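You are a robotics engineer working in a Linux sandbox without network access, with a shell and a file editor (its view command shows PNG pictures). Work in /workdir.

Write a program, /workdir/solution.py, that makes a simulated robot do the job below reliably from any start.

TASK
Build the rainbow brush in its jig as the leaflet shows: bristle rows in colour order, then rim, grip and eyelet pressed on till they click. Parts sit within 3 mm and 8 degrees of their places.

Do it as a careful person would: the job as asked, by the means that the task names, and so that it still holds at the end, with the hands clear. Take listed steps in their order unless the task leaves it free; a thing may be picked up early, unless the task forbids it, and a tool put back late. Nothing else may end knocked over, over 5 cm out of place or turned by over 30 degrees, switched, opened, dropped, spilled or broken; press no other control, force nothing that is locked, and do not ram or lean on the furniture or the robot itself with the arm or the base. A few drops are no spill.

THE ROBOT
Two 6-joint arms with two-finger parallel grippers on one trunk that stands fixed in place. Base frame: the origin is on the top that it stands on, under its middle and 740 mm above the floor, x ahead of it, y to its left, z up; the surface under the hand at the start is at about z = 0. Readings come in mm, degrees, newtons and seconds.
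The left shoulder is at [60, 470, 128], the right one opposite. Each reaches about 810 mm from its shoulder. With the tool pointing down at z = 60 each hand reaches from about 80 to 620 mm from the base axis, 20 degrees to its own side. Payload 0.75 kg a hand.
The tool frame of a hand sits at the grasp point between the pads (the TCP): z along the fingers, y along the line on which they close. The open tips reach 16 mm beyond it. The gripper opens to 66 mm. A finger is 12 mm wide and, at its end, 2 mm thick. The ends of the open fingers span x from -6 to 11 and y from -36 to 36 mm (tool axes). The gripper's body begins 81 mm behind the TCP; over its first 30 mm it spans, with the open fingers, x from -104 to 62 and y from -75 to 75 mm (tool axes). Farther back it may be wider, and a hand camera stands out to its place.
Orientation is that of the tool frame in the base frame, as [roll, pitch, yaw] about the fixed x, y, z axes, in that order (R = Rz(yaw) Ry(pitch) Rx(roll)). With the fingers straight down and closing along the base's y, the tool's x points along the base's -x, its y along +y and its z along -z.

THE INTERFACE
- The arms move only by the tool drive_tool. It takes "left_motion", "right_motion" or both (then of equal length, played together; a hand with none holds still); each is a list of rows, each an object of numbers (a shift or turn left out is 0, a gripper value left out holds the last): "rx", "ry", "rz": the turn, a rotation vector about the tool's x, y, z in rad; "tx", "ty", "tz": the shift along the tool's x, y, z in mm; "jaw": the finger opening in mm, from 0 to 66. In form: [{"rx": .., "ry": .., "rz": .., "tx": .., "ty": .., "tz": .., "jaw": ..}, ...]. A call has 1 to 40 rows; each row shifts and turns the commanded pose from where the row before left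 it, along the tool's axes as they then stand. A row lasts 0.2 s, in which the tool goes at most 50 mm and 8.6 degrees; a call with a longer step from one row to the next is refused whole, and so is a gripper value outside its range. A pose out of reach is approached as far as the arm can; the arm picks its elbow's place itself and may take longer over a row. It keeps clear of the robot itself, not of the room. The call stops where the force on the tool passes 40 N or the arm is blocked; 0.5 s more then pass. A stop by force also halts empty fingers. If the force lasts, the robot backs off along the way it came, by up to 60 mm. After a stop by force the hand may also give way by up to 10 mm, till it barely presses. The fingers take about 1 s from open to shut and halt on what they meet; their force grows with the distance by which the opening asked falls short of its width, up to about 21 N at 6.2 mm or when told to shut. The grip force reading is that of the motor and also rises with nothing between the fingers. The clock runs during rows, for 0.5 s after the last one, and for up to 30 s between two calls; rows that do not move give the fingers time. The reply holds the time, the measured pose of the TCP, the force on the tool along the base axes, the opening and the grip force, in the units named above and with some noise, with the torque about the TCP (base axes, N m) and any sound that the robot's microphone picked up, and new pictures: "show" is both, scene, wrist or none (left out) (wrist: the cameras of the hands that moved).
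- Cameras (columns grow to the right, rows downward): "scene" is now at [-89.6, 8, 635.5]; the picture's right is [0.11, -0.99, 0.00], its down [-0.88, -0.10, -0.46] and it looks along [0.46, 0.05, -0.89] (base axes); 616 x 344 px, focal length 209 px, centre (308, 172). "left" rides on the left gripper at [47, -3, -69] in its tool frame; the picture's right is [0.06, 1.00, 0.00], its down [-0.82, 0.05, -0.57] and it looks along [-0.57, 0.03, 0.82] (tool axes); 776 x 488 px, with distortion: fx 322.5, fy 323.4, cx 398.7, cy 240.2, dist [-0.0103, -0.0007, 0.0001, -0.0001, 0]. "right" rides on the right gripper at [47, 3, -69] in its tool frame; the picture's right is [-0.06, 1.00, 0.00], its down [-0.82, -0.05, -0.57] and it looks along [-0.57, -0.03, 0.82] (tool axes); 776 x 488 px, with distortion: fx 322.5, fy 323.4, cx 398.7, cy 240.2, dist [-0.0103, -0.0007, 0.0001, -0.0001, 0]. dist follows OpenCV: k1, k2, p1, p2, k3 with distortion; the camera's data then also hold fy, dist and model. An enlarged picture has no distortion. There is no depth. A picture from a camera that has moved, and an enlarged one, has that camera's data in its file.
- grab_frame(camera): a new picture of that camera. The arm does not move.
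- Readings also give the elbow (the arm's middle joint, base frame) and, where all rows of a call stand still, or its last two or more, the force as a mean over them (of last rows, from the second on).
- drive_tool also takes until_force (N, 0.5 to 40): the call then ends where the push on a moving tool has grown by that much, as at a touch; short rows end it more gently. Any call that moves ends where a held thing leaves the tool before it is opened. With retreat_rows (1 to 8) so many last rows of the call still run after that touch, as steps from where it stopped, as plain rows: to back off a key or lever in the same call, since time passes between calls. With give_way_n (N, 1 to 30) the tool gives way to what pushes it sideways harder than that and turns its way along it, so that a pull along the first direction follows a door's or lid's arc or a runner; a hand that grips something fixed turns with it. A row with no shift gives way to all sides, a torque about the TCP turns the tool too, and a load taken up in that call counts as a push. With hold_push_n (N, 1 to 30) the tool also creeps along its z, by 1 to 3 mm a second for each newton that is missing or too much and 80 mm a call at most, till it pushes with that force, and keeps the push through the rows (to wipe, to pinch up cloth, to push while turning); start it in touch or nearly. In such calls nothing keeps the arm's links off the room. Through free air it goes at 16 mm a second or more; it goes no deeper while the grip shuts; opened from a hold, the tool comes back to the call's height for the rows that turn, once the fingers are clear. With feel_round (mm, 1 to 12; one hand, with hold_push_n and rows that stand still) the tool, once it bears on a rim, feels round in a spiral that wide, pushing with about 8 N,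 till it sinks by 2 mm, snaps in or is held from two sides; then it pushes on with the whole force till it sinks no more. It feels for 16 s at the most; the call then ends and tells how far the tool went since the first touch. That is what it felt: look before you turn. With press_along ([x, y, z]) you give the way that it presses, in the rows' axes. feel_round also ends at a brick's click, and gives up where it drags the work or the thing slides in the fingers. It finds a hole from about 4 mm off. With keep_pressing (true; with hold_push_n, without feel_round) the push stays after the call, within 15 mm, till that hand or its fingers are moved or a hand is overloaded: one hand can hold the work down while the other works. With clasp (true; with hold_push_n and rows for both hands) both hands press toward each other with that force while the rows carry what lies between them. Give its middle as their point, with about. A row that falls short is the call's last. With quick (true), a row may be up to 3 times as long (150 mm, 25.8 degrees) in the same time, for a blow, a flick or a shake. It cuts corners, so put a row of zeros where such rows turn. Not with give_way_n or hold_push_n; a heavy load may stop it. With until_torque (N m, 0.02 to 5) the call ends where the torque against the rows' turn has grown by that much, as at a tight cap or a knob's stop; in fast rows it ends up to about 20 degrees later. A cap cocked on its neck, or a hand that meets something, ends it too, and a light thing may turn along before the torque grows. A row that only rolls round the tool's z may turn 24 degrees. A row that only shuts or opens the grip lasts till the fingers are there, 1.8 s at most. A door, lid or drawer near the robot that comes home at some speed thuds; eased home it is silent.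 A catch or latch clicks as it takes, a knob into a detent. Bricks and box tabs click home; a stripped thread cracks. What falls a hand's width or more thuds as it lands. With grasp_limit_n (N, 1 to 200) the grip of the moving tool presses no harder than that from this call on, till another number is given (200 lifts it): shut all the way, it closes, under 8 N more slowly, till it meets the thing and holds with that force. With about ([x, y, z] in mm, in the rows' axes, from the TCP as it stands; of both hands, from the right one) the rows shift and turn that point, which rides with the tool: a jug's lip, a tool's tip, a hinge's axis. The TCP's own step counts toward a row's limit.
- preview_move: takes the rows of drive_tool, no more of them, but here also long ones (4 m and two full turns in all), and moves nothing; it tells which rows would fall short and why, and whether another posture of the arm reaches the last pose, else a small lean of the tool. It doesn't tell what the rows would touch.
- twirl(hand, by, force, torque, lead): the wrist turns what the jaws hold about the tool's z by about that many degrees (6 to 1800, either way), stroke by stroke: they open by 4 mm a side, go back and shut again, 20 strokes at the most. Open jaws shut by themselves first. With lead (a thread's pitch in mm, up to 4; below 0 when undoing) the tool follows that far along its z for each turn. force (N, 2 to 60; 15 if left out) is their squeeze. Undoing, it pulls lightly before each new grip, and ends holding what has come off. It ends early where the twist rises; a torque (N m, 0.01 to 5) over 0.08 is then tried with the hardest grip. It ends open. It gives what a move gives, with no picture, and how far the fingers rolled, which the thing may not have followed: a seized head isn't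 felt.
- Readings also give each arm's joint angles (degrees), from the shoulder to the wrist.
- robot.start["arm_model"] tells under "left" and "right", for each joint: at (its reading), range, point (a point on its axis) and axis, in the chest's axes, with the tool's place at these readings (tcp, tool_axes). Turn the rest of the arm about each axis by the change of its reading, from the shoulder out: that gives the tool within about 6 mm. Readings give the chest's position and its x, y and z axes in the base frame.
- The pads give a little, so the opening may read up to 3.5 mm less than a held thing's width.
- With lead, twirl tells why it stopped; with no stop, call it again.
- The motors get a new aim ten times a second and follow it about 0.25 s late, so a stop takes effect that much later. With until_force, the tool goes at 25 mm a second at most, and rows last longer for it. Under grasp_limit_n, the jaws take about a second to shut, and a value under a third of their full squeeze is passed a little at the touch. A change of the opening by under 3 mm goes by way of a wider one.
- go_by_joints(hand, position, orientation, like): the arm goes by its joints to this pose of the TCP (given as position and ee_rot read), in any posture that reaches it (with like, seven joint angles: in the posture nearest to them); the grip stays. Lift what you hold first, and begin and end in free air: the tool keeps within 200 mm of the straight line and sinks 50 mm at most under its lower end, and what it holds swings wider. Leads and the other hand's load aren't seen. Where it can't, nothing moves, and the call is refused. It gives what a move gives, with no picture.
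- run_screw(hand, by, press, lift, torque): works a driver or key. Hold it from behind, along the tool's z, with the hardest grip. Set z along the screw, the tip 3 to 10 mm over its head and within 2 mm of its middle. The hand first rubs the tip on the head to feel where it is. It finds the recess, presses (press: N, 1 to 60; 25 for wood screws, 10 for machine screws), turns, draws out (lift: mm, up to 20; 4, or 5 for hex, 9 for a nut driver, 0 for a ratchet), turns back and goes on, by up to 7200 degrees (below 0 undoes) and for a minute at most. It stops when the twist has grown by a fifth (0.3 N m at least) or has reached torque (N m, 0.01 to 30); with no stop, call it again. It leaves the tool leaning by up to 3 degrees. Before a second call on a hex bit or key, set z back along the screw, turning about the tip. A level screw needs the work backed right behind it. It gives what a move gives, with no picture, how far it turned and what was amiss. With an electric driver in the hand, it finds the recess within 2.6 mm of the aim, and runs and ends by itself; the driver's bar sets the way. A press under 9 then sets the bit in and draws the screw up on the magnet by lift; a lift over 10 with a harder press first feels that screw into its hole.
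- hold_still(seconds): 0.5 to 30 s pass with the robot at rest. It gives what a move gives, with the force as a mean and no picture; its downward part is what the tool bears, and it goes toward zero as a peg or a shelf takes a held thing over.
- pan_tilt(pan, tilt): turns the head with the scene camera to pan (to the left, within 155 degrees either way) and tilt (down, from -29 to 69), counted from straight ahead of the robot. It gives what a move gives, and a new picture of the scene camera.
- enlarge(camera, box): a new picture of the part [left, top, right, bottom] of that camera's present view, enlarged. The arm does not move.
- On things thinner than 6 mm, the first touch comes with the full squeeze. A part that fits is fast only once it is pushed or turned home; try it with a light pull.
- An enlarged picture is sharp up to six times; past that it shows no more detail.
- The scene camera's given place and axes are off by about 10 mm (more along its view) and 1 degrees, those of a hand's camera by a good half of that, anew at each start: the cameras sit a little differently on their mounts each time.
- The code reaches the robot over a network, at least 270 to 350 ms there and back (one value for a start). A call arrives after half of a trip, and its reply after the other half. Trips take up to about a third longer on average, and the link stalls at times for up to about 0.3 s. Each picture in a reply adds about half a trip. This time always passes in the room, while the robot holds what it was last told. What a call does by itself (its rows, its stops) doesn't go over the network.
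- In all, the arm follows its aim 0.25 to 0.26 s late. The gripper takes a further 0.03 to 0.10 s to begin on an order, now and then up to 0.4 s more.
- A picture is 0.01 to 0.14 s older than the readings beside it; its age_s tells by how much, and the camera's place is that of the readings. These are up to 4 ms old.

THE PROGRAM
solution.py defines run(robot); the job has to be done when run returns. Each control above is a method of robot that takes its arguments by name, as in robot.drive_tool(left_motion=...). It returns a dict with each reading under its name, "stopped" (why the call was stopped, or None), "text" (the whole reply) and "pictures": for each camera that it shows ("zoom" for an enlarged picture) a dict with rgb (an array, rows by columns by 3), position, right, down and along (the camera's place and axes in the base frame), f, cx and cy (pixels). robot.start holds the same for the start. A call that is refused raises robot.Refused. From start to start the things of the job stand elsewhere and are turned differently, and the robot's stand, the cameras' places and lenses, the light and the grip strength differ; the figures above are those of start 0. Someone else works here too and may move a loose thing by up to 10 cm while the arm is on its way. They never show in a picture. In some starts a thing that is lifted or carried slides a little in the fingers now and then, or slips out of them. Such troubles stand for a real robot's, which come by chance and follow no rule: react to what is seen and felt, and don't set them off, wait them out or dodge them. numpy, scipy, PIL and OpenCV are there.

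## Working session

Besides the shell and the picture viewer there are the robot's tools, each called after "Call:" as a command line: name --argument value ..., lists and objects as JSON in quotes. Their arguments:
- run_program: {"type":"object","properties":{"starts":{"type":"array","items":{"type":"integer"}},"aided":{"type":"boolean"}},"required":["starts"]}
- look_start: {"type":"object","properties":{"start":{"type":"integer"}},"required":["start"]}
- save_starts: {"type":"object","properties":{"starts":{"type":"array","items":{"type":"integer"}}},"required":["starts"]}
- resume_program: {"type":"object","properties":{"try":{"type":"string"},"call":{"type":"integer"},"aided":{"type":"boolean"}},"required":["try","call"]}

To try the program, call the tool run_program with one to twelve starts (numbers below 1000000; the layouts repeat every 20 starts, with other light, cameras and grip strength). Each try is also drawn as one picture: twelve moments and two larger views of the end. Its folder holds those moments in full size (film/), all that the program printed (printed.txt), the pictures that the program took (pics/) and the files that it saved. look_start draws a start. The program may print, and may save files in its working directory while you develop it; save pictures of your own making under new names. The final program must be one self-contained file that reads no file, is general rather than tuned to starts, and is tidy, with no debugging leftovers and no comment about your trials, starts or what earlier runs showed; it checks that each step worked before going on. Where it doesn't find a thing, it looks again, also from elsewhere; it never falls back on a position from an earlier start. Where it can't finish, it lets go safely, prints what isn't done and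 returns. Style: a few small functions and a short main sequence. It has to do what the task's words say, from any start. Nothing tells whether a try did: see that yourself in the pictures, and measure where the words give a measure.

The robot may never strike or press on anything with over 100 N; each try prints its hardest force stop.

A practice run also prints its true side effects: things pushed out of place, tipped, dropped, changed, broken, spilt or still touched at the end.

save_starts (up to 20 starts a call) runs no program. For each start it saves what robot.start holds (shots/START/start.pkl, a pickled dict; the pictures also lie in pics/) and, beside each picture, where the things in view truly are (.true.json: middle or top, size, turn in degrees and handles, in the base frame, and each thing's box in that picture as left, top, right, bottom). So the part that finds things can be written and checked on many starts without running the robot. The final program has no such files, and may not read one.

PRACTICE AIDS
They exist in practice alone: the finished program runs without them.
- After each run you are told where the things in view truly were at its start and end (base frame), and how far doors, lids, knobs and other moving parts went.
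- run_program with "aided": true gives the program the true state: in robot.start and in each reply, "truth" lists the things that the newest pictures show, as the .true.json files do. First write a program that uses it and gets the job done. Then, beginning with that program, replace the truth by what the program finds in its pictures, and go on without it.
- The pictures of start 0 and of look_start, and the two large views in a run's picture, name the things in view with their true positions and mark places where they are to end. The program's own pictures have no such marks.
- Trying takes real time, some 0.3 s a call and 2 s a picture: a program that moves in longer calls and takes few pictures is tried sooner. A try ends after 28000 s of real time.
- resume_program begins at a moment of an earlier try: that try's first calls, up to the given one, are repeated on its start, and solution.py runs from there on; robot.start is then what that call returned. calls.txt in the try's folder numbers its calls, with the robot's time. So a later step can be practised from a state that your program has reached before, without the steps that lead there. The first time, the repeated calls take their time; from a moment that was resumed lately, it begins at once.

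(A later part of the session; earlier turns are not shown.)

```bash
cd /workdir && cat src/c_vision.py
```

```text
# ------------------------------------------------------------------ fitting shapes to pictures

MAP = np.array([[4, 0, -100], [0, 4, -700], [0, 0, 1]])     # from the cells of a map to the table


class View:
    """An enlarged picture. Poses of things in it are given in the frame of its camera."""

    def __init__(self, picture, balance=1.0):
        rgb = cv2.GaussianBlur(picture["rgb"].astype(np.float32), (0, 0), 0.7)
        self.rgb = rgb * (1 + np.float32(balance - 1) * np.clip((250 - rgb.max(2, keepdims=True)) / 60, 0, 1))
        self.grey = np.sqrt(self.rgb.mean(2) + 5)
        self.f, self.centre = picture["f"], np.array([picture["cx"], picture["cy"]]) - 0.5
        axes = Rotation.from_matrix(np.array([picture[k] for k in ("right", "down", "along")]).T)
        self.camera = pose(picture["position"], axes.as_rotvec(degrees=True))
        self.hidden = np.zeros(self.grey.shape, np.uint8)
        self.glare = np.zeros_like(self.grey)

    def project(self, X):
        return X[..., :2] / np.maximum(X[..., 2:], 5) * self.f + self.centre

    def ray(self, uv):
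        return np.append((uv - self.centre) / self.f, 1)

    def normals(self, T, points, directions):
        X = apply(T, points)
        uv = self.project(X)
        t = self.project(X + 0.01 * directions @ T[:3, :3].T) - uv
        return uv, t[:, ::-1] * (-1, 1) / (norm(t, axis=1, keepdims=True) + 1e-12)

    def sees(self, uv):
        inside = np.all((uv > 4) & (uv < np.array(self.grey.shape[::-1]) - 5), axis=1)
        return inside & (pixel(self.hidden, uv) == 0)

    def hulls(self, T, solids):
        for solid in solids:
            uv = np.clip(self.project(apply(T, solid)), -9e3, 9e3).astype(np.float32)
            order = cv2.convexHull(uv, returnPoints=False).ravel()
            yield solid[order], uv[order]

    def mask(self, T, solids):
        mask = np.zeros(self.grey.shape, np.uint8)
        for _, uv in self.hulls(T, solids):
            cv2.fillConvexPoly(mask, np.rint(uv * 16).astype(np.int32), 1, cv2.LINE_8, 4)
        return mask

    def hide(self, T, solids, margin=4):
        self.hidden |= grown(self.mask(T, solids), margin)

    def disc(self, diameter):
        """A disc as large as one of this diameter on the table."""
        size = int(diameter * self.f / self.camera[2, 3] / 2) * 2 + 1
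        return cv2.getStructuringElement(cv2.MORPH_ELLIPSE if size < 20 else cv2.MORPH_RECT, (size, size))

    def mark_glare(self):
        """Small pale spots on the table: the lamps shining in the top of a part, whatever its colour."""
        value = self.rgb.max(2)
        ground = cv2.morphologyEx(value, cv2.MORPH_OPEN, self.disc(22))
        self.glare = np.clip((value - 1.1 * ground - 10) / 20, 0, 1) * np.clip((self.rgb.min(2) - 140) / 30, 0, 1)

    def around(self, point, radius):
        """The piece of the picture around a point."""
        X, piece = apply(inv(self.camera), point), copy.copy(self)
        low, high = (np.maximum(self.project(X) + side * radius * self.f / X[2], 0).astype(int) for side in (-1, 1))
        piece.centre = self.centre - low
        piece.rgb, piece.grey, piece.hidden, piece.glare = (
            image[low[1]:high[1], low[0]:high[0]] for image in (self.rgb, self.grey, self.hidden, self.glare))
        return piece

    def silhouette(self, T, solids, step=4):
        """Points of the solids that lie on their common outline, with the outline's directions."""
        points, directions = [], []
        for corners, uv in self.hulls(T, solids):
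            along = np.r_[0, np.cumsum(norm(np.roll(uv, -1, 0) - uv, axis=1))]
            s = np.arange(step / 2, min(along[-1], 5e3), step)
            k = np.searchsorted(along, s, "right") - 1
            side = np.roll(corners, -1, 0)[k] - corners[k]
            points.append(corners[k] + side * ((s - along[k]) / np.diff(along)[k])[:, None])
            directions.append(-side)
        points, directions, mask = np.vstack(points), np.vstack(directions), self.mask(T, solids)
        uv, n = self.normals(T, points, directions)
        outer = (pixel(mask, uv + 1.6 * n) == 0) & (pixel(mask, uv + 3.5 * n) == 0)
        return points[outer], directions[outer]


def pixel(image, uv):
    u, v = np.rint(uv).astype(int).T
    return image[np.clip(v, 0, image.shape[0] - 1), np.clip(u, 0, image.shape[1] - 1)]


def grown(mask, margin):
    return cv2.dilate(mask, cv2.getStructuringElement(cv2.MORPH_ELLIPSE, (2 * margin + 1,) * 2))


def profiles(image, uv, n, reach):
    """The image along each normal, from inside to outside."""
    steps = np.arange(-reach, reach + 1)[None, :, None]
    lines = [((uv + k * n[:, ::-1] * (-1, 1))[:, None] + steps * n[:, None]).astype(np.float32) for k in (-1.2, 0, 1.2)]
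    return np.mean([cv2.remap(image, line, None, cv2.INTER_LINEAR, borderMode=cv2.BORDER_REPLICATE) for line in lines], 0)


def strongest(steps):
    """For each profile of steps, the place and height of its best peak, near ones preferred."""
    a, b, c = steps[:, :-2], steps[:, 1:-1], steps[:, 2:]
    s = np.arange(b.shape[1]) - b.shape[1] // 2
    score = np.where((b >= a) & (b >= c), np.sqrt(np.maximum(b, 0)), 0) * np.exp(-0.8 * (s / s[-1]) ** 2)
    k = np.arange(len(b)), score.argmax(1)
    offset = s[k[1]] + np.clip((a[k] - c[k]) / np.minimum(2 * (a[k] - 2 * b[k] + c[k]), -1e-6), -0.5, 0.5)
    return offset, np.where(score[k] > 0, b[k], 0)


def grey_steps(view, signs):
    def measure(uv, n, reach):
        p = profiles(view.grey, uv, n, reach + 2)
        steps = p[:, 2:] - p[:, :-2]
        offset, height = strongest(np.where(signs[:, None] == 0, abs(steps), steps * signs[:, None]))
        return offset, np.clip((height - 0.08) / 0.25, 0, 1)
    return measure


def any_steps(view):
    image = np.sqrt(view.rgb + 5)

    def measure(uv, n, reach):
        p = profiles(image, uv, n, reach + 2)
        offset, height = strongest(norm(p[:, 2:] - p[:, :-2], axis=2))
        return offset, np.clip((height - 0.12) / 0.4, 0, 1)
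    return measure


def colour_steps(view, likeness):
    image = np.dstack([view.rgb, likeness])

    def measure(uv, n, reach):
        p = profiles(image, uv, n, reach + 4)
        gate = (0.1 + p[:, :-6, 3]) * (1 - 0.7 * p[:, 6:, 3])
        steps = norm(p[:, 4:-2, :3] - p[:, 2:-4, :3], axis=2)
        offset, height = strongest(steps * cv2.blur(gate, (5, 1)))
        return offset, np.clip((height - 1.5) / 5, 0, 1)
    return measure


def refine(view, T, edges, measure, spread, reaches, expected=None):
    """Moves the pose T till its edges lie on those of the picture.

    spread tells how far each of its six coordinates may be from the expected pose.
    Gives the pose, and the share of the visible edges that the picture confirms."""
    expected, stiffness, share = T if expected is None else expected, 1 / np.square(spread), 0
    for reach in reaches:
        points, directions = edges(T)
        if len(points) < 12:
            return T, 0
        uv, n = view.normals(T, points, directions)
        offset, weight = measure(uv, n, reach)
        goal, seen, scale = uv + offset[:, None] * n, view.sees(uv), max(1, reach / 3)
        for _ in range(4):
            X = apply(T, points)
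            miss = ((goal - view.project(X)) * n).sum(1)
            pull = (view.f / X[:, 2:] * np.c_[n, -(n * X[:, :2]).sum(1) / X[:, 2]]) @ T[:3, :3]
            J = np.c_[pull, np.radians(np.cross(points, pull))]
            w = 0.2 * weight * seen / (scale + miss ** 2 / scale) ** 2
            back = inv(T) @ expected
            x = np.linalg.solve(J.T @ (J * w[:, None]) + np.diag(stiffness),
                                J.T @ (w * miss) + stiffness * np.r_[back[:3, 3], turn_of(back)])
            T = T @ pose(x[:3], x[3:])
        share = (weight * seen * (abs(miss) < 1.2)).sum() / max(seen.sum(), 40)
    return T, share


def best(fits):
    return max(fits, key=lambda fit: fit[1])


def on_plane(view, T, uv, height):
    """Where the ray through a pixel meets the plane z = height of the pose T, in the frame of T."""
    eye, ray = inv(T)[:3, 3], view.ray(uv) @ T[:3, :3]
    return eye + ray * (height - eye[2]) / ray[2]


def shifted(view, T, anchor, shift):
    """The pose, slid in its own xy plane so that the anchor point moves by some pixels."""
    return T @ pose(on_plane(view, T, view.project(apply(T, anchor)) + shift, anchor[2]) - anchor)


def search_edges(view, guesses, edges, signs, reach):
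    """The guess, shifted by up to reach pixels, whose edges meet the most brightness steps."""
    small = cv2.resize(cv2.GaussianBlur(view.grey, (0, 0), 2), None, fx=1 / 3, fy=1 / 3, interpolation=cv2.INTER_AREA)
    gu, gv = (np.pad(cv2.Sobel(small, -1, k, 1 - k) / 8, reach) for k in (1, 0))
    shifts, found = np.arange(-reach // 3, reach // 3 + 1), []
    for T in guesses:
        points, directions = edges(T)
        uv, n = view.normals(T, points, directions)
        seen = view.sees(uv)
        if seen.sum() < 12:
            continue
        u, v = (np.rint((uv[seen] - 1) / 3).astype(int) + reach).T
        at = v[:, None, None] + shifts[:, None], u[:, None, None] + shifts
        sign = np.broadcast_to(signs, seen.shape)[seen, None, None]
        step = gu[at] * n[seen, 0, None, None] + gv[at] * n[seen, 1, None, None]
        _, score, _, peak = cv2.minMaxLoc(np.clip(np.where(sign == 0, abs(step), step * sign), -0.3, 0.3).sum(0))
        found.append((score, shifted(view, T, points[seen].mean(0), 3 * shifts[list(peak)])))
    return max(found, key=lambda f: f[0])[1] if found else guesses[0]


def search_region(view, likeness, guesses, solids, reach):
    """The guesses, each shifted by up to reach pixels to match a patch of colour; the best first."""
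    def half(image):
        return np.pad(cv2.resize(image.astype(np.float32), None, fx=0.5, fy=0.5, interpolation=cv2.INTER_AREA), reach + 4)

    votes, r, found = half((3 * likeness - 1) * (1 - view.hidden)), reach // 2, []
    for T in guesses:
        mask = half(view.mask(T, solids))
        around = grown(mask, 2)
        x, y, w, h = cv2.boundingRect((around > 0).astype(np.uint8))
        if w:
            template = (1.4 * mask - 0.4 * around)[y:y + h, x:x + w]
            scores = cv2.matchTemplate(votes[y - r:y + h + r, x - r:x + w + r], template, cv2.TM_CCORR)
            _, score, _, peak = cv2.minMaxLoc(scores)
            found.append((score, shifted(view, T, np.vstack(solids).mean(0), 2 * (np.array(peak) - r))))
    return [T for _, T in sorted(found, key=lambda f: -f[0])]


def fit_jig(view, T, reach, spread):
    points, directions, signs = JIG_EDGES
    if reach:
        guesses = [pose((0, 0, dz)) @ T @ flat(0, 0, yaw) for yaw in (-6, -3, 0, 3, 6) for dz in (-12, -6, 0, 6, 12)]
        T = search_edges(view, guesses, lambda _: (points, directions), signs, reach)
    return refine(view, T, lambda _: (points, directions), grey_steps(view, signs), spread, (12, 9, 6, 4, 3, 3))


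def white_balance(view, T):
    """The gains that make the jig at the pose T look grey."""
    rgb = view.rgb[(view.mask(T, [JIG_BLOCK]) > view.hidden) & (view.rgb.max(2) < 245) & (view.rgb.min(2) > 70)]
    grey = np.median(rgb / rgb.mean(1, keepdims=True), 0) if len(rgb) > 200 else np.ones(3)
    return 1 / grey


def fit_fingers(view, T, opening):
    def edges(T):
        points, directions = view.silhouette(T, finger_solids(opening, 50), 3)
        return points[points[:, 2] > -30], directions[points[:, 2] > -30]

    guesses = [search_edges(view, [pose((0, 0, dz)) @ T], edges, 1, 120) for dz in range(-20, 21, 4)]
    return best(refine(view, guess, edges, grey_steps(view, np.ones(1)), (9, 9, 9, 0.5, 0.5, 0.5), (12, 9, 6, 4, 3, 3))
                for guess in guesses)


def likeness(view, part):
    """How much each pixel has the colour of the part, from 0 to 1."""
    hue, saturation, _ = cv2.split(cv2.cvtColor(view.rgb / 255, cv2.COLOR_RGB2HSV))
    off = abs((hue - part.hue + 180) % 360 - 180)
    like = np.clip(2 - off / part.hue_range, 0, 1) * np.clip((saturation - part.saturation) / 0.12, 0, 1)
    return np.maximum(like, view.glare) if part.size[2] < 20 else like


def patches(view, part):
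    """Patches of the part's colour: how badly the size of each agrees with it, and where it lies on the table."""
    mask = ((likeness(view, part) > 0.5) & (view.hidden == 0)).astype(np.uint8)
    if 30 < part.hue < 60:      # the tape on the table is yellow too, but has no dark spots
        value = view.rgb.max(2)
        spots = value < 0.82 * cv2.morphologyEx(value, cv2.MORPH_CLOSE, view.disc(9))
        mask &= cv2.dilate(spots.astype(np.uint8), view.disc(11))
    mask = cv2.morphologyEx(cv2.morphologyEx(mask, cv2.MORPH_CLOSE, view.disc(5)), cv2.MORPH_OPEN, view.disc(3))
    _, _, stats, centres = cv2.connectedComponentsWithStats(mask)
    found = []
    for area, centre in zip(stats[1:, 4], centres[1:]):
        point = on_plane(view, inv(view.camera), centre, 11) * (1, 1, 0)
        if area > 12 and (view.camera[:3, :3] @ view.ray(centre))[2] < -0.2 and on_table(point):
            share = area / max(1, view.mask(inv(view.camera) @ pose(point), part.solids).sum())
            if 0.15 < share < 4:
                found.append((abs(np.log(share)), point))
    return sorted(found, key=lambda f: f[0])


def fit_standing(view, part, point, reach):
    """The pose of a part that stands within some millimetres of a point on the table, and the share confirmed."""
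    view = view.around(point, part.size.max() / 2 + reach + 25)
    guesses = [inv(view.camera) @ flat(*point[:2], yaw, point[2]) for yaw in range(0, 360 // len(part.turns), 10)]
    T, share = part.fit(view, guesses, int(reach * view.f / guesses[0][2, 3]), (9, 9, 3, 0.5, 2 if part.topple else 0.5, 9))
    return level(view.camera @ T), share


def on_table(point):
    return -150 < point[0] < 700 and abs(point[1]) < 580 and norm(point) > 55


def from_above(view, image):
    """The picture laid out on the table, in the cells of MAP."""
    lens = np.array([[view.f, 0, view.centre[0]], [0, view.f, view.centre[1]], [0, 0, 1]])
    return cv2.warpPerspective(image, inv(lens @ inv(view.camera)[:3, [0, 1, 3]] @ MAP), (300, 350))


def find_pale(view, plan, yaws):
    """Where in front of the robot a pale figure lies. plan(x, y) tells where it is pale (1) and the ground dark (-1)."""
    top = from_above(view, np.sqrt(view.rgb.min(2)))
    x, y, found = *np.meshgrid(*[np.arange(-240, 241, 4)] * 2), []
    for yaw in yaws:
        c, s = np.cos(np.radians(yaw)), np.sin(np.radians(yaw))
        figure = plan(c * x + s * y, c * y - s * x)
        kernel = (figure > 0) / (figure > 0).sum() - (figure < 0) / (figure < 0).sum()
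        _, score, _, (u, v) = cv2.minMaxLoc(cv2.filter2D(top, -1, kernel)[100:250, 45:230])
        found.append((flat(*(MAP @ (u + 45, v + 100, 1))[:2], yaw), score))
    return best(found)[0]


def clutter(view):
    """The cells of MAP in which there is anything but bare table or mat."""
    steps = cv2.morphologyEx(np.log(view.rgb + 90), cv2.MORPH_GRADIENT, np.ones((3, 3)))
    return from_above(view, steps.max(2)) > 0.125
```

```bash
cd /workdir && cat src/d_arm.py src/e_parts.py
```

```text
# ------------------------------------------------------------------ the arms

SHOULDERS = {"left": np.array([60, 470, 128.]), "right": np.array([60, -470, 128.])}
JOINT_AXES = np.eye(3)[[2, 1, 1, 2, 1, 2]]
LINKS = ((0, 0, 0), (0, 0, 0), (60, 0, 300), (0, 0, 300), (0, 0, 0), (0, 0, 0))
LIMITS = np.array([(-165, -95, 41, -70, 15, -168), (165, 67, 170, 70, 120, 168)])
FRICTION = np.array([0.29, 0.7, 0.55, 0.12, 0.1, 0.22])     # degrees by which a turning joint trails its aim
STIFFNESS = np.array([43, 265, 227, 10.4, 37, 10.4])        # N m per radian
TIPS = pose((0, 0, 16))                 # the fingertips in the tool frame
HAND = 216                              # from the wrist to the fingertips
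DOWN = pose(turn=(180, 0, 0))
HAND_BODY = np.array([(x, y, z) for x in np.linspace(-104, 62, 7) for y in np.linspace(-75, 75, 7) for z in (-97, -130, -160)]
                     + [(x, y, -250) for x in (-40, 40) for y in (-40, 40)])
HAND_POINTS = np.vstack([HAND_BODY, *finger_solids(40, 60)])


class Trouble(Exception):
    """A step has not worked."""


def forward(side, q):
    """The pose of the fingertips at the joint angles q."""
    T = pose(SHOULDERS[side])
    for link, axis, angle in zip(LINKS, JOINT_AXES, q):
        T = T @ pose(link, axis * angle)
    return T @ pose((0, 0, HAND))


def joints(side, T):
    """The joint angles for a pose of the fingertips; the arm is stretched towards one out of reach."""
    x, y, z = T[:3, 3] - HAND * T[:3, 2] - SHOULDERS[side]
    upper, crank = np.hypot(60, 300), np.arctan2(60, 300)
    bend = np.arccos(np.clip((x * x + y * y + z * z - upper ** 2 - 300 ** 2) / (600 * upper), -1, 1))
    lift = np.arctan2(np.hypot(x, y), z) - np.arctan2(300 * np.sin(bend), upper + 300 * np.cos(bend)) - crank
    waist, lift, elbow = np.degrees([np.arctan2(y, x), lift, bend + crank])
    M = inv(flat(0, 0, waist) @ pose(turn=(0, lift + elbow, 0))) @ T
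    wrist = np.degrees([np.arctan2(M[1, 2], M[0, 2]), np.arccos(M[2, 2]), np.arctan2(M[2, 1], -M[2, 0])])
    return np.r_[waist, lift, elbow, wrist]


def sag(q):
    """How far gravity bends the joints from their aims."""
    upper, fore, hand = np.sin(np.radians([q[1] + 11.3, q[1] + q[2], q[1] + q[2] + q[4]]))
    return np.array([0, 1.1 * upper + 0.56 * fore + 0.18 * hand, 0.56 * fore + 0.13 * hand, 0, 0.2 * hand, 0])


def strain(side, q, force):
    """How far the aims must lie beyond the joints for the fingertips to push with this force."""
    levers = np.array([forward(side, q + step)[:3, 3] - forward(side, q)[:3, 3] for step in np.eye(6)]) / np.radians(1000)
    return np.degrees(levers @ force / STIFFNESS)


def sweep(side, A, B):
    """Poses from A to B along which the joints turn evenly and the height changes evenly, with a soft start and stop."""
    a, b = joints(side, A), joints(side, B)

    def at(share):
        T = forward(side, a + (b - a) * share)
        return raised(T, A[2, 3] + (B[2, 3] - A[2, 3]) * share - T[2, 3])

    steps = [inv(at(k / 6)) @ at((k + 1) / 6) for k in range(6)]
    n = int(6 * max(max(norm(S[:3, 3]) / 28, norm(turn_of(S)) / 6.5) for S in steps)) + 4
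    speed = np.minimum(3, np.minimum(np.arange(n) + 1, n - np.arange(n)))
    return [at(share) for share in np.cumsum(speed) / speed.sum()]


def row_between(A, B):
    """The row of drive_tool that leads from one pose of the fingertips to another, and the pose that it leads to."""
    step = TIPS @ inv(A) @ B @ inv(TIPS)
    shift, turn = step[:3, 3].round(1), np.radians(turn_of(step)).round(4)
    row = dict(zip(("tx", "ty", "tz", "rx", "ry", "rz"), np.r_[shift, turn].tolist()))
    return row, A @ inv(TIPS) @ pose(shift, np.degrees(turn)) @ TIPS


class Arm:
    """One arm. Its poses are those of the fingertips, corrected by what its camera has measured."""

    def __init__(self, robot, side):
        self.robot, self.side, self.reply = robot, side, robot.start
        self.read_mount = inv(self.reading()) @ View(robot.start["pictures"][side]).camera
        self.mount = self.read_mount    # the camera, seen from the fingertips
        self.offsets = np.zeros(6)      # true joint angles less their readings
        self.balance = 1                # white balance of the camera
        self.measured = False           # whether these three have been found
        self.aim = None                 # the pose last commanded
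        self.stopped = False            # whether a stop has left that pose unsure
        self.lag = 0                    # by how much the joints have fallen short of the last move
        self.jig = None                 # the jig, as this arm has seen it
        self.leaflet = None             # seen from the jig
        self.part = self.held = None    # what the fingers hold, and its pose seen from their tips
        self.heard = ""

    def value(self, name):
        return self.reply[self.side + "_" + name]

    def reading(self):
        turn = Rotation.from_euler("xyz", self.value("ee_rot"), degrees=True).as_rotvec(degrees=True)
        return pose(self.value("position"), turn) @ TIPS

    def corrected(self, reading):
        return forward(self.side, joints(self.side, reading) + self.offsets)

    def where(self):
        return self.corrected(self.reading())

    def aim_for(self, T, lead=0):
        q = joints(self.side, T) - self.offsets
        return forward(self.side, q - sag(q) + lead)

    def room(self, T):
        """How far the hand stays from the leaflet, and its body from the table and the brush."""
        x, y, height = apply(inv(level(self.jig)) @ T, HAND_BODY).T
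        u, v, z = abs(apply(inv(level(self.jig) @ self.leaflet) @ T, HAND_POINTS)).T
        return min(np.max([u - 210, 0.94 * (v - 96 * (1 - z / 265)), z - 265], 0).min(),
                   np.min(height - 35 * (abs(x) < 130) * (abs(y) < 45)))

    def spare(self, T):
        """How many degrees are left to the nearest end of a joint."""
        q = joints(self.side, T) - self.offsets
        return np.min([q - LIMITS[0], LIMITS[1] - q])

    def reaches(self, T):
        return self.spare(T) > 0 and self.room(T) > 15

    def ease(self, T):
        """How well the arm gets to a pose, from 0 (not or barely) to 4 (with plenty of room all round)."""
        body = apply(T, HAND_BODY)[:, :2]
        gaps = self.room(T) - 10, norm(body, axis=1).min() - 15, norm(body - SHOULDERS[self.side][:2], axis=1).min() - 50
        return int(np.clip(min(2 * self.spare(T), *gaps) / 10, 0, 4))

    def aims_along(self, poses, forces=None, trim=0):
        """Aims for a path, with each joint ahead of it by its friction and by the force to push with."""
        aims, last = [], joints(self.side, self.where())
        for k, T in enumerate(poses):
            q = joints(self.side, T)
            lead = FRICTION * np.clip((q - last) / 0.05, -1, 1) + trim
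            aims.append(self.aim_for(T, lead if forces is None else lead + strain(self.side, q, forces[k])))
            last = q
        return aims

    def preview(self, poses):
        rows, aim = [], self.aim
        for goal in self.aims_along(poses)[::-(len(poses) // 41 + 1)][::-1]:
            row, aim = row_between(aim, goal)
            rows.append(row)
        return self.robot.preview_move(**{self.side + "_motion": rows})["text"]

    def can_be_at(self, T):
        if not self.reaches(T):
            return False
        verdict = self.preview([T])
        return "fall short" not in verdict or "another posture of the arm reaches" in verdict

    def drawn_in(self, T, radius):
        """The pose, brought to this distance from the shoulder."""
        out = (T[:3, 3] - SHOULDERS[self.side]) * (1, 1, 0)
        return pose(out * (radius / norm(out) - 1)) @ T

    def route(self, goal, height, below=0):
        """A free path to a pose: up to the given height, across, and down, with room to go on below. None if there is none."""
        if not (self.reaches(goal) and self.can_be_at(raised(goal, -below))):
            return None
        start = self.where()
        A, B = (raised(T, max(0, height - T[2, 3])) for T in (start, goal))
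        further = [pose((x, y, -below)) @ goal for x, y in ((0, 0), (3, 0), (0, 3), (-3, 0), (0, -3))] if below else []
        for radius in (None, 400, 320, 240):
            stops = [A, B] if radius is None else [A, self.drawn_in(A, radius), self.drawn_in(B, radius), B]
            path = between(start, A, 15) + sum((sweep(self.side, *leg) for leg in zip(stops, stops[1:])), [])
            path += between(B, goal, 12)
            if min(map(self.room, path)) > min(14, self.room(start) - 2):
                if "fall short" not in self.preview(path + further):
                    return path
        return None

    def try_going(self, goals, height=65, below=0, **options):
        """Goes to the first of the poses to which there is a free path. Tells which that is, or gives None."""
        for k, goal in enumerate(goals):
            path = self.route(goal, height, below)
            if path:
                self.follow(path, **options)
                return k
        return None

    def go(self, goals, *ways, **options):
        k = self.try_going(goals, *ways, **options)
        if k is None:
            raise Trouble("there is no free path for the %s arm" % self.side)
        return k

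    def swing(self, T):
        """Goes by the joints, through free air. After this the commanded pose is known exactly."""
        aim = self.aim_for(T)
        tool = aim @ inv(TIPS)
        self.reply = self.robot.go_by_joints(
            hand=self.side, position=tool[:3, 3].tolist(), like=self.value("joint angles"),
            orientation=Rotation.from_matrix(tool[:3, :3]).as_euler("xyz", degrees=True).tolist())
        self.heard += self.reply.get("heard") or ""
        self.stopped = bool(self.reply["stopped"])
        self.aim = self.aim_for(self.where()) if self.stopped else aim

    def send(self, rows, **options):
        """One call of drive_tool. Tells what has cut it short, if anything has."""
        self.reply = self.robot.drive_tool(**{self.side + "_motion": rows}, **options)
        self.heard += self.reply.get("heard") or ""
        hitch = self.reply["stopped"] or ("out of reach" if "out of reach" in self.reply["text"] else None)
        if hitch or options:
            self.aim, self.stopped = self.aim_for(self.where()), True
        return hitch

    def drive(self, aims, jaw=None):
        """Commands one row for each of these poses."""
        rows = []
        for goal in aims:
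            for aim in between(self.aim, goal, 45, 8.3):
                row, self.aim = row_between(self.aim, aim)
                rows.append(row)
        if jaw is not None:
            rows[0]["jaw"] = float(jaw)
        for k in range(0, len(rows), 40):
            if hitch := self.send(rows[k:k + 40]):
                raise Trouble("the %s arm was %s" % (self.side, hitch))

    def follow(self, poses, forces=None, trim=0, jaw=None):
        aims = self.aims_along(poses, forces, trim)
        self.drive(aims + aims[-1:] * 2, jaw)
        self.lag = trim + joints(self.side, poses[-1]) - joints(self.side, self.where())
        if norm((self.where() - poses[-1])[:3, 3]) > 15 and not self.stopped:
            self.stopped = True
            raise Trouble("the %s arm does not get where it is sent" % self.side)

    def move(self, T, step=10, **options):
        self.follow(between(self.where(), T, step, 4), **options)

    def sink_to(self, T):
        """Goes down to a pose in two steps, of which the second makes up for the lag of the first."""
        self.move(raised(T, 5), 6)
        self.move(T, 3, trim=self.lag)

    def rise(self, dz, step=10):
        self.move(raised(self.where(), dz), step)
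        if self.stopped:
            self.swing(self.where())

    def grip(self, opening):
        self.drive([self.aim], np.clip(opening, 0, 66))

    def park(self):
        out = np.sign(SHOULDERS[self.side][1])
        parked = flat(233, 570 * out, 180 + 30 * out, 300) @ DOWN
        if self.aim is None:
            self.swing(parked)
        elif norm((self.where() - parked)[:3, 3]) > 40 and self.try_going([parked], 75) is None:
            self.go([parked], 160)

    def look(self, box=(104, 0, 676, 360)):
        """An enlarged picture of the hand camera, with the fingers marked as hiding things."""
        view = View(self.robot.enlarge(camera=self.side, box=list(box))["pictures"]["zoom"], self.balance)
        view.reading = view.camera @ inv(self.read_mount)
        view.camera = self.corrected(view.reading) @ self.mount
        view.hide(inv(self.mount), finger_solids(self.value("opening"), 60))
        return view

    def facing(self, point, yaw, distance, lean=0):
        """The pose from which the camera looks at a point."""
        T = flat(0, 0, yaw) @ DOWN @ pose(turn=(0, lean, 0))
        return pose(point - apply(T @ self.mount, (0, -0.15 * distance, distance))) @ T

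    def views_of(self, point, distance, size):
        """Pictures of a place on the table, each from another side and so many pixels wide of it."""
        top = max(0, 192 - int(size))
        ahead = joints(self.side, pose(point) @ DOWN)[0] + 180
        for rolls in ((0, 40, -40), (80, 120, 155), (-80, -120, -155)):
            poses = [self.facing(point, ahead + roll, distance + more, lean)
                     for more, lean in ((0, 0), (0, -20), (30, 15)) for roll in rolls]
            if self.try_going(poses, jaw=66) is not None:
                yield self.look((388 - int(1.59 * size), top, 388 + int(1.59 * size), top + 2 * int(size)))

# ------------------------------------------------------------------ the parts

class Part:
    """A part of the brush. Its frame lies in the middle of its underside; the fingers close along its y axis."""

    slips = (0, 0, 6), (0, 4.5, 0), (0, 9, 0)   # (x, y, turn) by which a fit to a picture is apt to be off
    rest, topple = np.eye(4), 0                 # for a shape that has tipped over: how, and by how many degrees

    def __init__(self, name, solids, colour, home, depth, lead, tilt, slack, height, holds, turns=(0, 180), span=None, rests=()):
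        self.name, self.solids, self.home = name, solids, home
        self.hue, self.hue_range, self.saturation = colour
        self.size = np.ptp(np.vstack(solids), axis=0)
        self.depth = depth                      # from where it enters its seat down to where it is home
        self.lead = np.array(lead, float)       # the point that enters first
        self.tilt = np.array(tilt, float)       # how it is tilted to enter
        self.slack = np.array([*slack, 0])      # how far from the wall of its seat it is set down
        self.height = height                    # where the fingertips take it
        self.holds = holds                      # places (x, y, turn, width) to take it by; it is fitted by the first
        self.turns = turns                      # the turns about z that leave it the same
        self.span = span                        # for a part that clicks: the opening with which to press on it
        self.upright = self
        self.lying = [self.toppled(angle) for angle in rests]

    def grasp(self, lean, hold):
        return flat(*hold[:3], self.height) @ pose(turn=(0, lean, 0)) @ DOWN

    def outline(self, view, T):
        return view.silhouette(T, self.solids)

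    def fit(self, view, guesses, reach, spread):
        """The best pose near one of the guesses, and the share of the outline that the picture confirms."""
        def edges(T):
            return self.outline(view, T)

        def try_from(starts):
            for T in starts:
                if best(fits)[1] < 0.85:
                    T, share = refine(view, T, edges, colour_steps(view, like), spread, (8, 6, 4, 3, 3))
                    if share:
                        uv, n = view.normals(T, *edges(T))
                        spill = (pixel(like, uv + 5 * n) * view.sees(uv + 5 * n)).sum() / view.sees(uv).sum().clip(1)
                        fits.append((T, share - spill, share))

        like, fits = likeness(view, self), [(guesses[0], -1, 0)]
        try_from(guesses[:1])
        try_from(search_region(view, like, guesses, self.solids, reach)[:5])
        if best(fits)[2] > 0.2:
            try_from([best(fits)[0] @ flat(*side * np.array(slip)) for slip in self.slips for side in (-1, 1)])
        return best(fits)[::2]

    def seated(self):
        """What is still seen of the part when it is home."""
        shape, surface = copy.copy(self), self.depth - 0.3 if self in ROWS + [GRIP] else 0
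        shape.solids = [np.maximum(solid, (-99, -99, surface)) for solid in self.solids]
        return shape

    def toppled(self, angle):
        """The shape of the part when it has tipped over about its y axis. It is then taken by its first solid."""
        shape, turn = copy.copy(self), pose(turn=(0, angle, 0))
        middle = apply(turn, self.solids[0].mean(0))
        shape.rest = pose((-middle[0], 0, -apply(turn, np.vstack(self.solids))[:, 2].min())) @ turn
        shape.solids = [apply(shape.rest, solid) for solid in self.solids]
        shape.topple, shape.turns, shape.lying = angle, self.turns if angle == 180 else (0,), []
        shape.height = max(4.5, shape.solids[0][:, 2].mean() - 2)
        shape.holds = [(0, 0, turn, self.size[1]) for turn in (180, 0)]
        return shape


class Eyelet(Part):
    """It is polished and mirrors whatever is near, so it is known by its edges rather than by its colour."""

    slips = (1.5, 0, 0), (0, 1.5, 0)
    rings = [oval(r, r, z, n=n) for r, z, n in (
        (2.6, 14, 30), (2.6, 0, 30), (7.5, 14, 60), (5, 0, 40), (9, 12.5, 40), (9, 6, 40), (5, 6, 20))]

    def outline(self, view, T):
        eye, points, directions = inv(T @ self.rest)[:3, 3], np.zeros((0, 3)), np.zeros((0, 3))
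        across = np.cross(eye, (0, 0, 1)) / norm(eye[:2])
        sides = np.array([side * across * (5 if z < 6 else 9) + (0, 0, z) for side in (-1, 1) for z in np.r_[0.8:12:0.4]])
        for edge, along in [(ring, np.cross(ring, (0, 0, 1))) for ring in self.rings] + [(sides, 0 * sides + (0, 0, 1))]:
            rays = edge[:, None] + np.r_[0.7:20][:, None] * eye / norm(eye)
            inside = norm(rays[..., :2], axis=2) < np.interp(rays[..., 2], (0, 6, 6.01, 12.5, 14), (5, 5, 9, 9, 7.5), 0, 0)
            uv, taken = (view.project(apply(T @ self.rest, p)) for p in (edge, points))
            new = (norm(uv[:, None] - taken, axis=2).min(1, initial=99) > 4) & ~inside.any(1)
            points, directions = np.vstack([points, edge[new]]), np.vstack([directions, along[new]])
        even = np.unique(view.project(apply(T @ self.rest, points)) // (0.7 * view.f / norm(eye)), return_index=True, axis=0)[1]
        return apply(self.rest, points[even]), directions[even] @ self.rest[:3, :3].T

    def fit(self, view, guesses, reach, spread):
        def edges(T):
            return self.outline(view, T)

        def fit_from(T):
            return refine(view, T, edges, measure, spread, (6, 4, 3, 3))

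        measure, like = any_steps(view), likeness(view, self)
        starts = [T for k in range(0, len(guesses), 3) for T in (
            search_edges(view, guesses[k:k + 3], edges, 0, reach), *search_region(view, like, guesses[k:k + 3], self.solids, reach)[:1])]
        fits = [fit_from(T) for T in guesses[:1] + starts]
        fits += [fit_from(best(fits)[0] @ flat(*side * np.array(slip))) for slip in self.slips for side in (-1, 1)]
        T, share = best(fits)
        return (T @ flat(0, 0, yaw_of(inv(T) @ guesses[0])) if len(self.turns) > 2 else T), share


def bristle_row(k, colour, hue, hue_range, count, pitch):
    length = SLOT_LENGTHS[k] - 0.8
    return Part(colour + " bristle row", row_solids(length, count, pitch), (hue, hue_range, 0.12 if colour == "purple" else 0.25),
                flat(HEAD + 14 * (k - 3), 0, 0, 15), 9, (4.5, length / 2, 0), (-120 / length, 12, 0), (-1.4, -1.6), 15,
                [(0, 0, 0, (count - 1) * pitch + 2), (0, 0, 90, 6.5)], rests=(91,))


ROWS = [bristle_row(k, *row) for k, row in enumerate([
    ("red", 1, 6, 4, 5.33), ("orange", 16, 6, 6, 4.78), ("yellow", 48, 8, 7, 4.42), ("green", 103, 12, 7, 4.45),
    ("teal", 185, 12, 7, 4.42), ("blue", 229, 11, 6, 4.78), ("purple", 261, 11, 4, 5.33)])]
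RIM = Part("brush rim", rim_solids(), (327, 15, 0.08), flat(HEAD, 0, 0, 20), 4, (50, 17, 0), (-2, 1.5, 0), (1.2, 1.2), 4.5,
           [(0, 0, 0, 58), (0, 23.3, 0, 11), (0, -23.3, 0, 11), (56.6, 0, 90, 11), (-56.6, 0, 90, 11)], span=46)
GRIP = Part("handle grip", [block(60, 15, 11, 2)], (327, 15, 0.08), flat(POCKET, 0, 0, 16), 4, (30, 7.5, 0), (-8, 2.5, 0), (-1.6, -1.4), 7,
            [(0, 0, 0, 15), (20, 0, 0, 15), (-20, 0, 0, 15)], span=2)
EYELET = Eyelet("hanging eyelet", eyelet_solids(), (39, 12, 0.2), flat(HOLE, 0, 0, 14), 6, (5, 0, 0), (0, 24, 0), (-3.2, 0), 7.5,
                [(0, 0, 0, 18)], range(0, 360, 30), span=5, rests=(32, 57, 90, 180))
PARTS = ROWS + [RIM, GRIP, EYELET]
```

```bash
cd /workdir && cat src/f_bench.py
```

```text
# ------------------------------------------------------------------ measuring an arm against the jig

def solve_arm(arm, sights, mount, mount_spread):
    """Finds the joint offsets, the camera's mount and the jig's place that agree best with all sights of the jig."""
    def model(x):
        return mount @ pose(x[6:9], x[9:12]), arm.jig @ flat(*x[12:])

    def misses(x):
        camera, jig = model(x)
        out = [x / np.r_[1, 1, 1, 3, 3, 3, [mount_spread] * 3, 0.5, 0.5, 0.5, 20, 20, 3]]
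        for q, T in sights:
            E, centre = inv(jig) @ forward(arm.side, q + x[:6]) @ camera @ T, apply(inv(T), (0, 0, 150))
            out += [(apply(E, centre) - centre) / 0.6, turn_of(E) / 0.25]
        return np.concatenate(out)

    x = least_squares(misses, np.zeros(15), loss="soft_l1").x
    arm.offsets, (arm.mount, arm.jig) = x[:6], model(x)
    arm.residual = abs(misses(x)[15:]).max()  # DEBUG


def jig_viewpoints(arm, used):
    """Poses from which the arm sees the jig, those most unlike the used ones first."""
    poses = [arm.facing(apply(arm.jig, (x, 0, 22)), yaw, distance, lean) for x in (-70, -10, 54)
             for yaw in range(90, 271, 20) for distance in (160, 190) for lean in (-25, 0, 12)]
    poses = [T for T in poses if T[2, 3] > 70 and arm.reaches(T) and arm.room(T) > 45]
    if not poses:
        return []
    angles = np.array([joints(arm.side, T) for T in poses + used]) * (2, 1, 1, 2, 2, 0.4)
    new, old = angles[:len(poses)], angles[len(poses):]
    rank = -norm(new[:, None] - old, axis=2).min(1) if used else norm(new - new.mean(0), axis=1)
    return [poses[k] for k in np.argsort(rank)]


def hide_fitted(view, jig, fitted):
    for part in fitted:
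        view.hide(inv(view.camera) @ jig @ part.home, part.solids, 8)


def calibrate(arm, fitted):
    views, sights, used, gains = [], [], [], []
    while len(sights) < 5:
        if len(views) == 12:
            raise Trouble("the %s camera does not find the jig" % arm.side)
        poses = jig_viewpoints(arm, used)
        used.append(poses[arm.go(poses, 100, jaw=66)])
        views.append(arm.look())
        T, share = fit_jig(views[-1], inv(views[-1].camera) @ arm.jig, 60 if len(sights) > 2 else 150, (20, 20, 20, 5, 5, 5))
        if share > 0.65:
            sights.append((joints(arm.side, views[-1].reading), T))
            gains.append(white_balance(views[-1], T))
            solve_arm(arm, sights, arm.read_mount, 5)
    views[0].grey, views[0].hidden[:] = np.max([view.grey for view in views], 0), 0
    fingers, share = fit_fingers(views[0], inv(arm.read_mount), arm.value("opening"))
    solve_arm(arm, sights, inv(fingers) if share > 0.6 else arm.mount, 0.2)
    arm.balance, arm.measured = np.median(gains, 0), True
    print("cal", arm.side, len(views), "res %.1f" % arm.residual, arm.offsets)  # DEBUG


# ------------------------------------------------------------------ the table

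class Bench:
    """The two arms, and what the head's camera has told about the table."""

    def __init__(self, robot):
        self.robot, self.arms = robot, [Arm(robot, side) for side in SHOULDERS]
        self.eye, self.balance = None, 1        # the head's camera: its corrected pose and its white balance
        self.jig = self.leaflet = self.clutter = None
        self.leads = {}                         # for each loose part, the points where it may be, with their scores
        self.visited = []                       # the points where the present part has been looked for
        self.fitted = []

    def park(self, but=None):
        for arm in self.arms:
            if arm is not but:
                arm.park()

    def call(self, arm):
        """Gets an arm ready for work and the other one out of its way."""
        self.park(but=arm)
        if not arm.measured:
            calibrate(arm, self.fitted)
            for other in self.arms:
                other.jig = other.jig if other.measured else arm.jig
        arm.swing(arm.where())

    def visits(self, point, radius=15):
        return sum(norm((point - other)[:2]) < radius for other in self.visited)

    def tick_off(self, part):
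        """Notes a part as fitted. What was seen where it stood was no other part."""
        self.fitted.append(part)
        self.leads = {other: [lead for lead in found if not self.visits(lead[0])] for other, found in self.leads.items()}
        self.visited = []

    def frame_for(self, arm):
        """Leads from the head's idea of the table to that of an arm."""
        return level(arm.jig) @ inv(self.jig)

    def overview(self):
        """A sharp picture of all that the head sees, put together from nine enlarged ones."""
        tiles = [self.robot.enlarge(camera="scene", box=[u, v, u + 206, v + 115])["pictures"]["zoom"]
                 for v in (0, 114, 228) for u in (0, 205, 410)]
        first = tiles[0]
        rgb = np.zeros(np.multiply(first["rgb"].shape, (3, 3, 1)), np.uint8)
        for tile in tiles:
            k = first["f"] / tile["f"]
            place = np.array([[k, 0, first["cx"] - k * tile["cx"]], [0, k, first["cy"] - k * tile["cy"]]])
            cv2.warpAffine(np.array(tile["rgb"], np.uint8), place, rgb.shape[1::-1], rgb, borderMode=cv2.BORDER_TRANSPARENT)
        return dict(first, rgb=rgb)

    def set_up(self):
        """Finds the jig, the leaflet and the parts."""
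        self.park()
        for pan, tilt in ((0, 64), (20, 60), (-20, 60), (0, 52)):
            frame = View(self.robot.pan_tilt(pan=pan, tilt=tilt)["pictures"]["scene"])
            picture = self.overview()
            view = View(picture)
            rough = inv(view.camera) @ find_pale(frame, jig_plan, range(-180, 0, 5))
            T, share = best(fit_jig(view, rough @ flat(0, 0, turn), 24, (20, 20, 20, 1, 1, 3)) for turn in (0, 180))
            if share > 0.6:
                break
        else:
            raise Trouble("the brush is not seen in its jig")
        self.jig = flat(*on_plane(view, inv(view.camera), view.project(T[:3, 3]), 0)[:2], yaw_of(view.camera @ T))
        self.balance = white_balance(view, T)
        self.eye = frame.camera = self.jig @ inv(T)
        self.leaflet = find_pale(frame, leaflet_plan, range(-130, -50, 2))
        for arm in self.arms:
            arm.jig, arm.leaflet = self.jig, inv(self.jig) @ self.leaflet
        self.survey(picture)

    def prepare(self, view, frame):
        """Readies a picture for the search for loose parts."""
        view.mark_glare()
        view.hide(inv(view.camera) @ frame @ self.jig, [JIG_BLOCK, BRUSH_BLOCK], 2)
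        view.hide(inv(view.camera) @ frame @ self.leaflet, [LEAFLET_BLOCK], 8)
        return view

    def survey(self, picture=None):
        """Finds out anew where the loose parts may be, and where the table is bare."""
        self.park()
        frame = View(self.robot.grab_frame(camera="scene")["pictures"]["scene"])
        view = View(picture or self.overview(), self.balance)
        frame.camera = view.camera = self.eye
        self.clutter = clutter(frame)
        self.prepare(view, np.eye(4))
        for part in sorted(set(PARTS) - set(self.fitted), key=lambda part: -part.size.max()):
            fits = sightings(view, part)
            self.leads[part] = [(T[:3, 3] * (1, 1, 0), score) for T, score in fits]
            if fits and fits[0][1] > 0.3 and part is not ROWS[2]:
                view.hide(inv(view.camera) @ fits[0][0], part.solids, 2)
        print("survey", ncall(), {p.name[:5]: (self.leads[p][0][0][:2].round().tolist(), len(self.leads[p])) if self.leads[p] else None for p in PARTS if p not in self.fitted})  # DEBUG

    def is_bare(self, part, T):
        """Whether a part can stand here, with room for the fingers."""
        x, y = (np.linspace(-size / 2 - 20, size / 2 + 20, int(size / 3) + 14) for size in part.size[:2])
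        points = apply(T, np.array(np.meshgrid(x, y, 0)).reshape(3, -1).T) * (1, 1, 0) + (0, 0, 1)
        return not pixel(self.clutter, (points @ inv(MAP).T)[:, :2]).any()


def sightings(view, part):
    """Poses at which the part may stand, each with its score; the likeliest first."""
    fits = []
    for misfit, point in patches(view, part)[:10]:
        T, share = fit_standing(view, part, point, 14)
        fits.append((T if share > 0.3 else pose(point), share - 0.2 * misfit))
    return sorted(fits, key=lambda fit: -fit[1])
```

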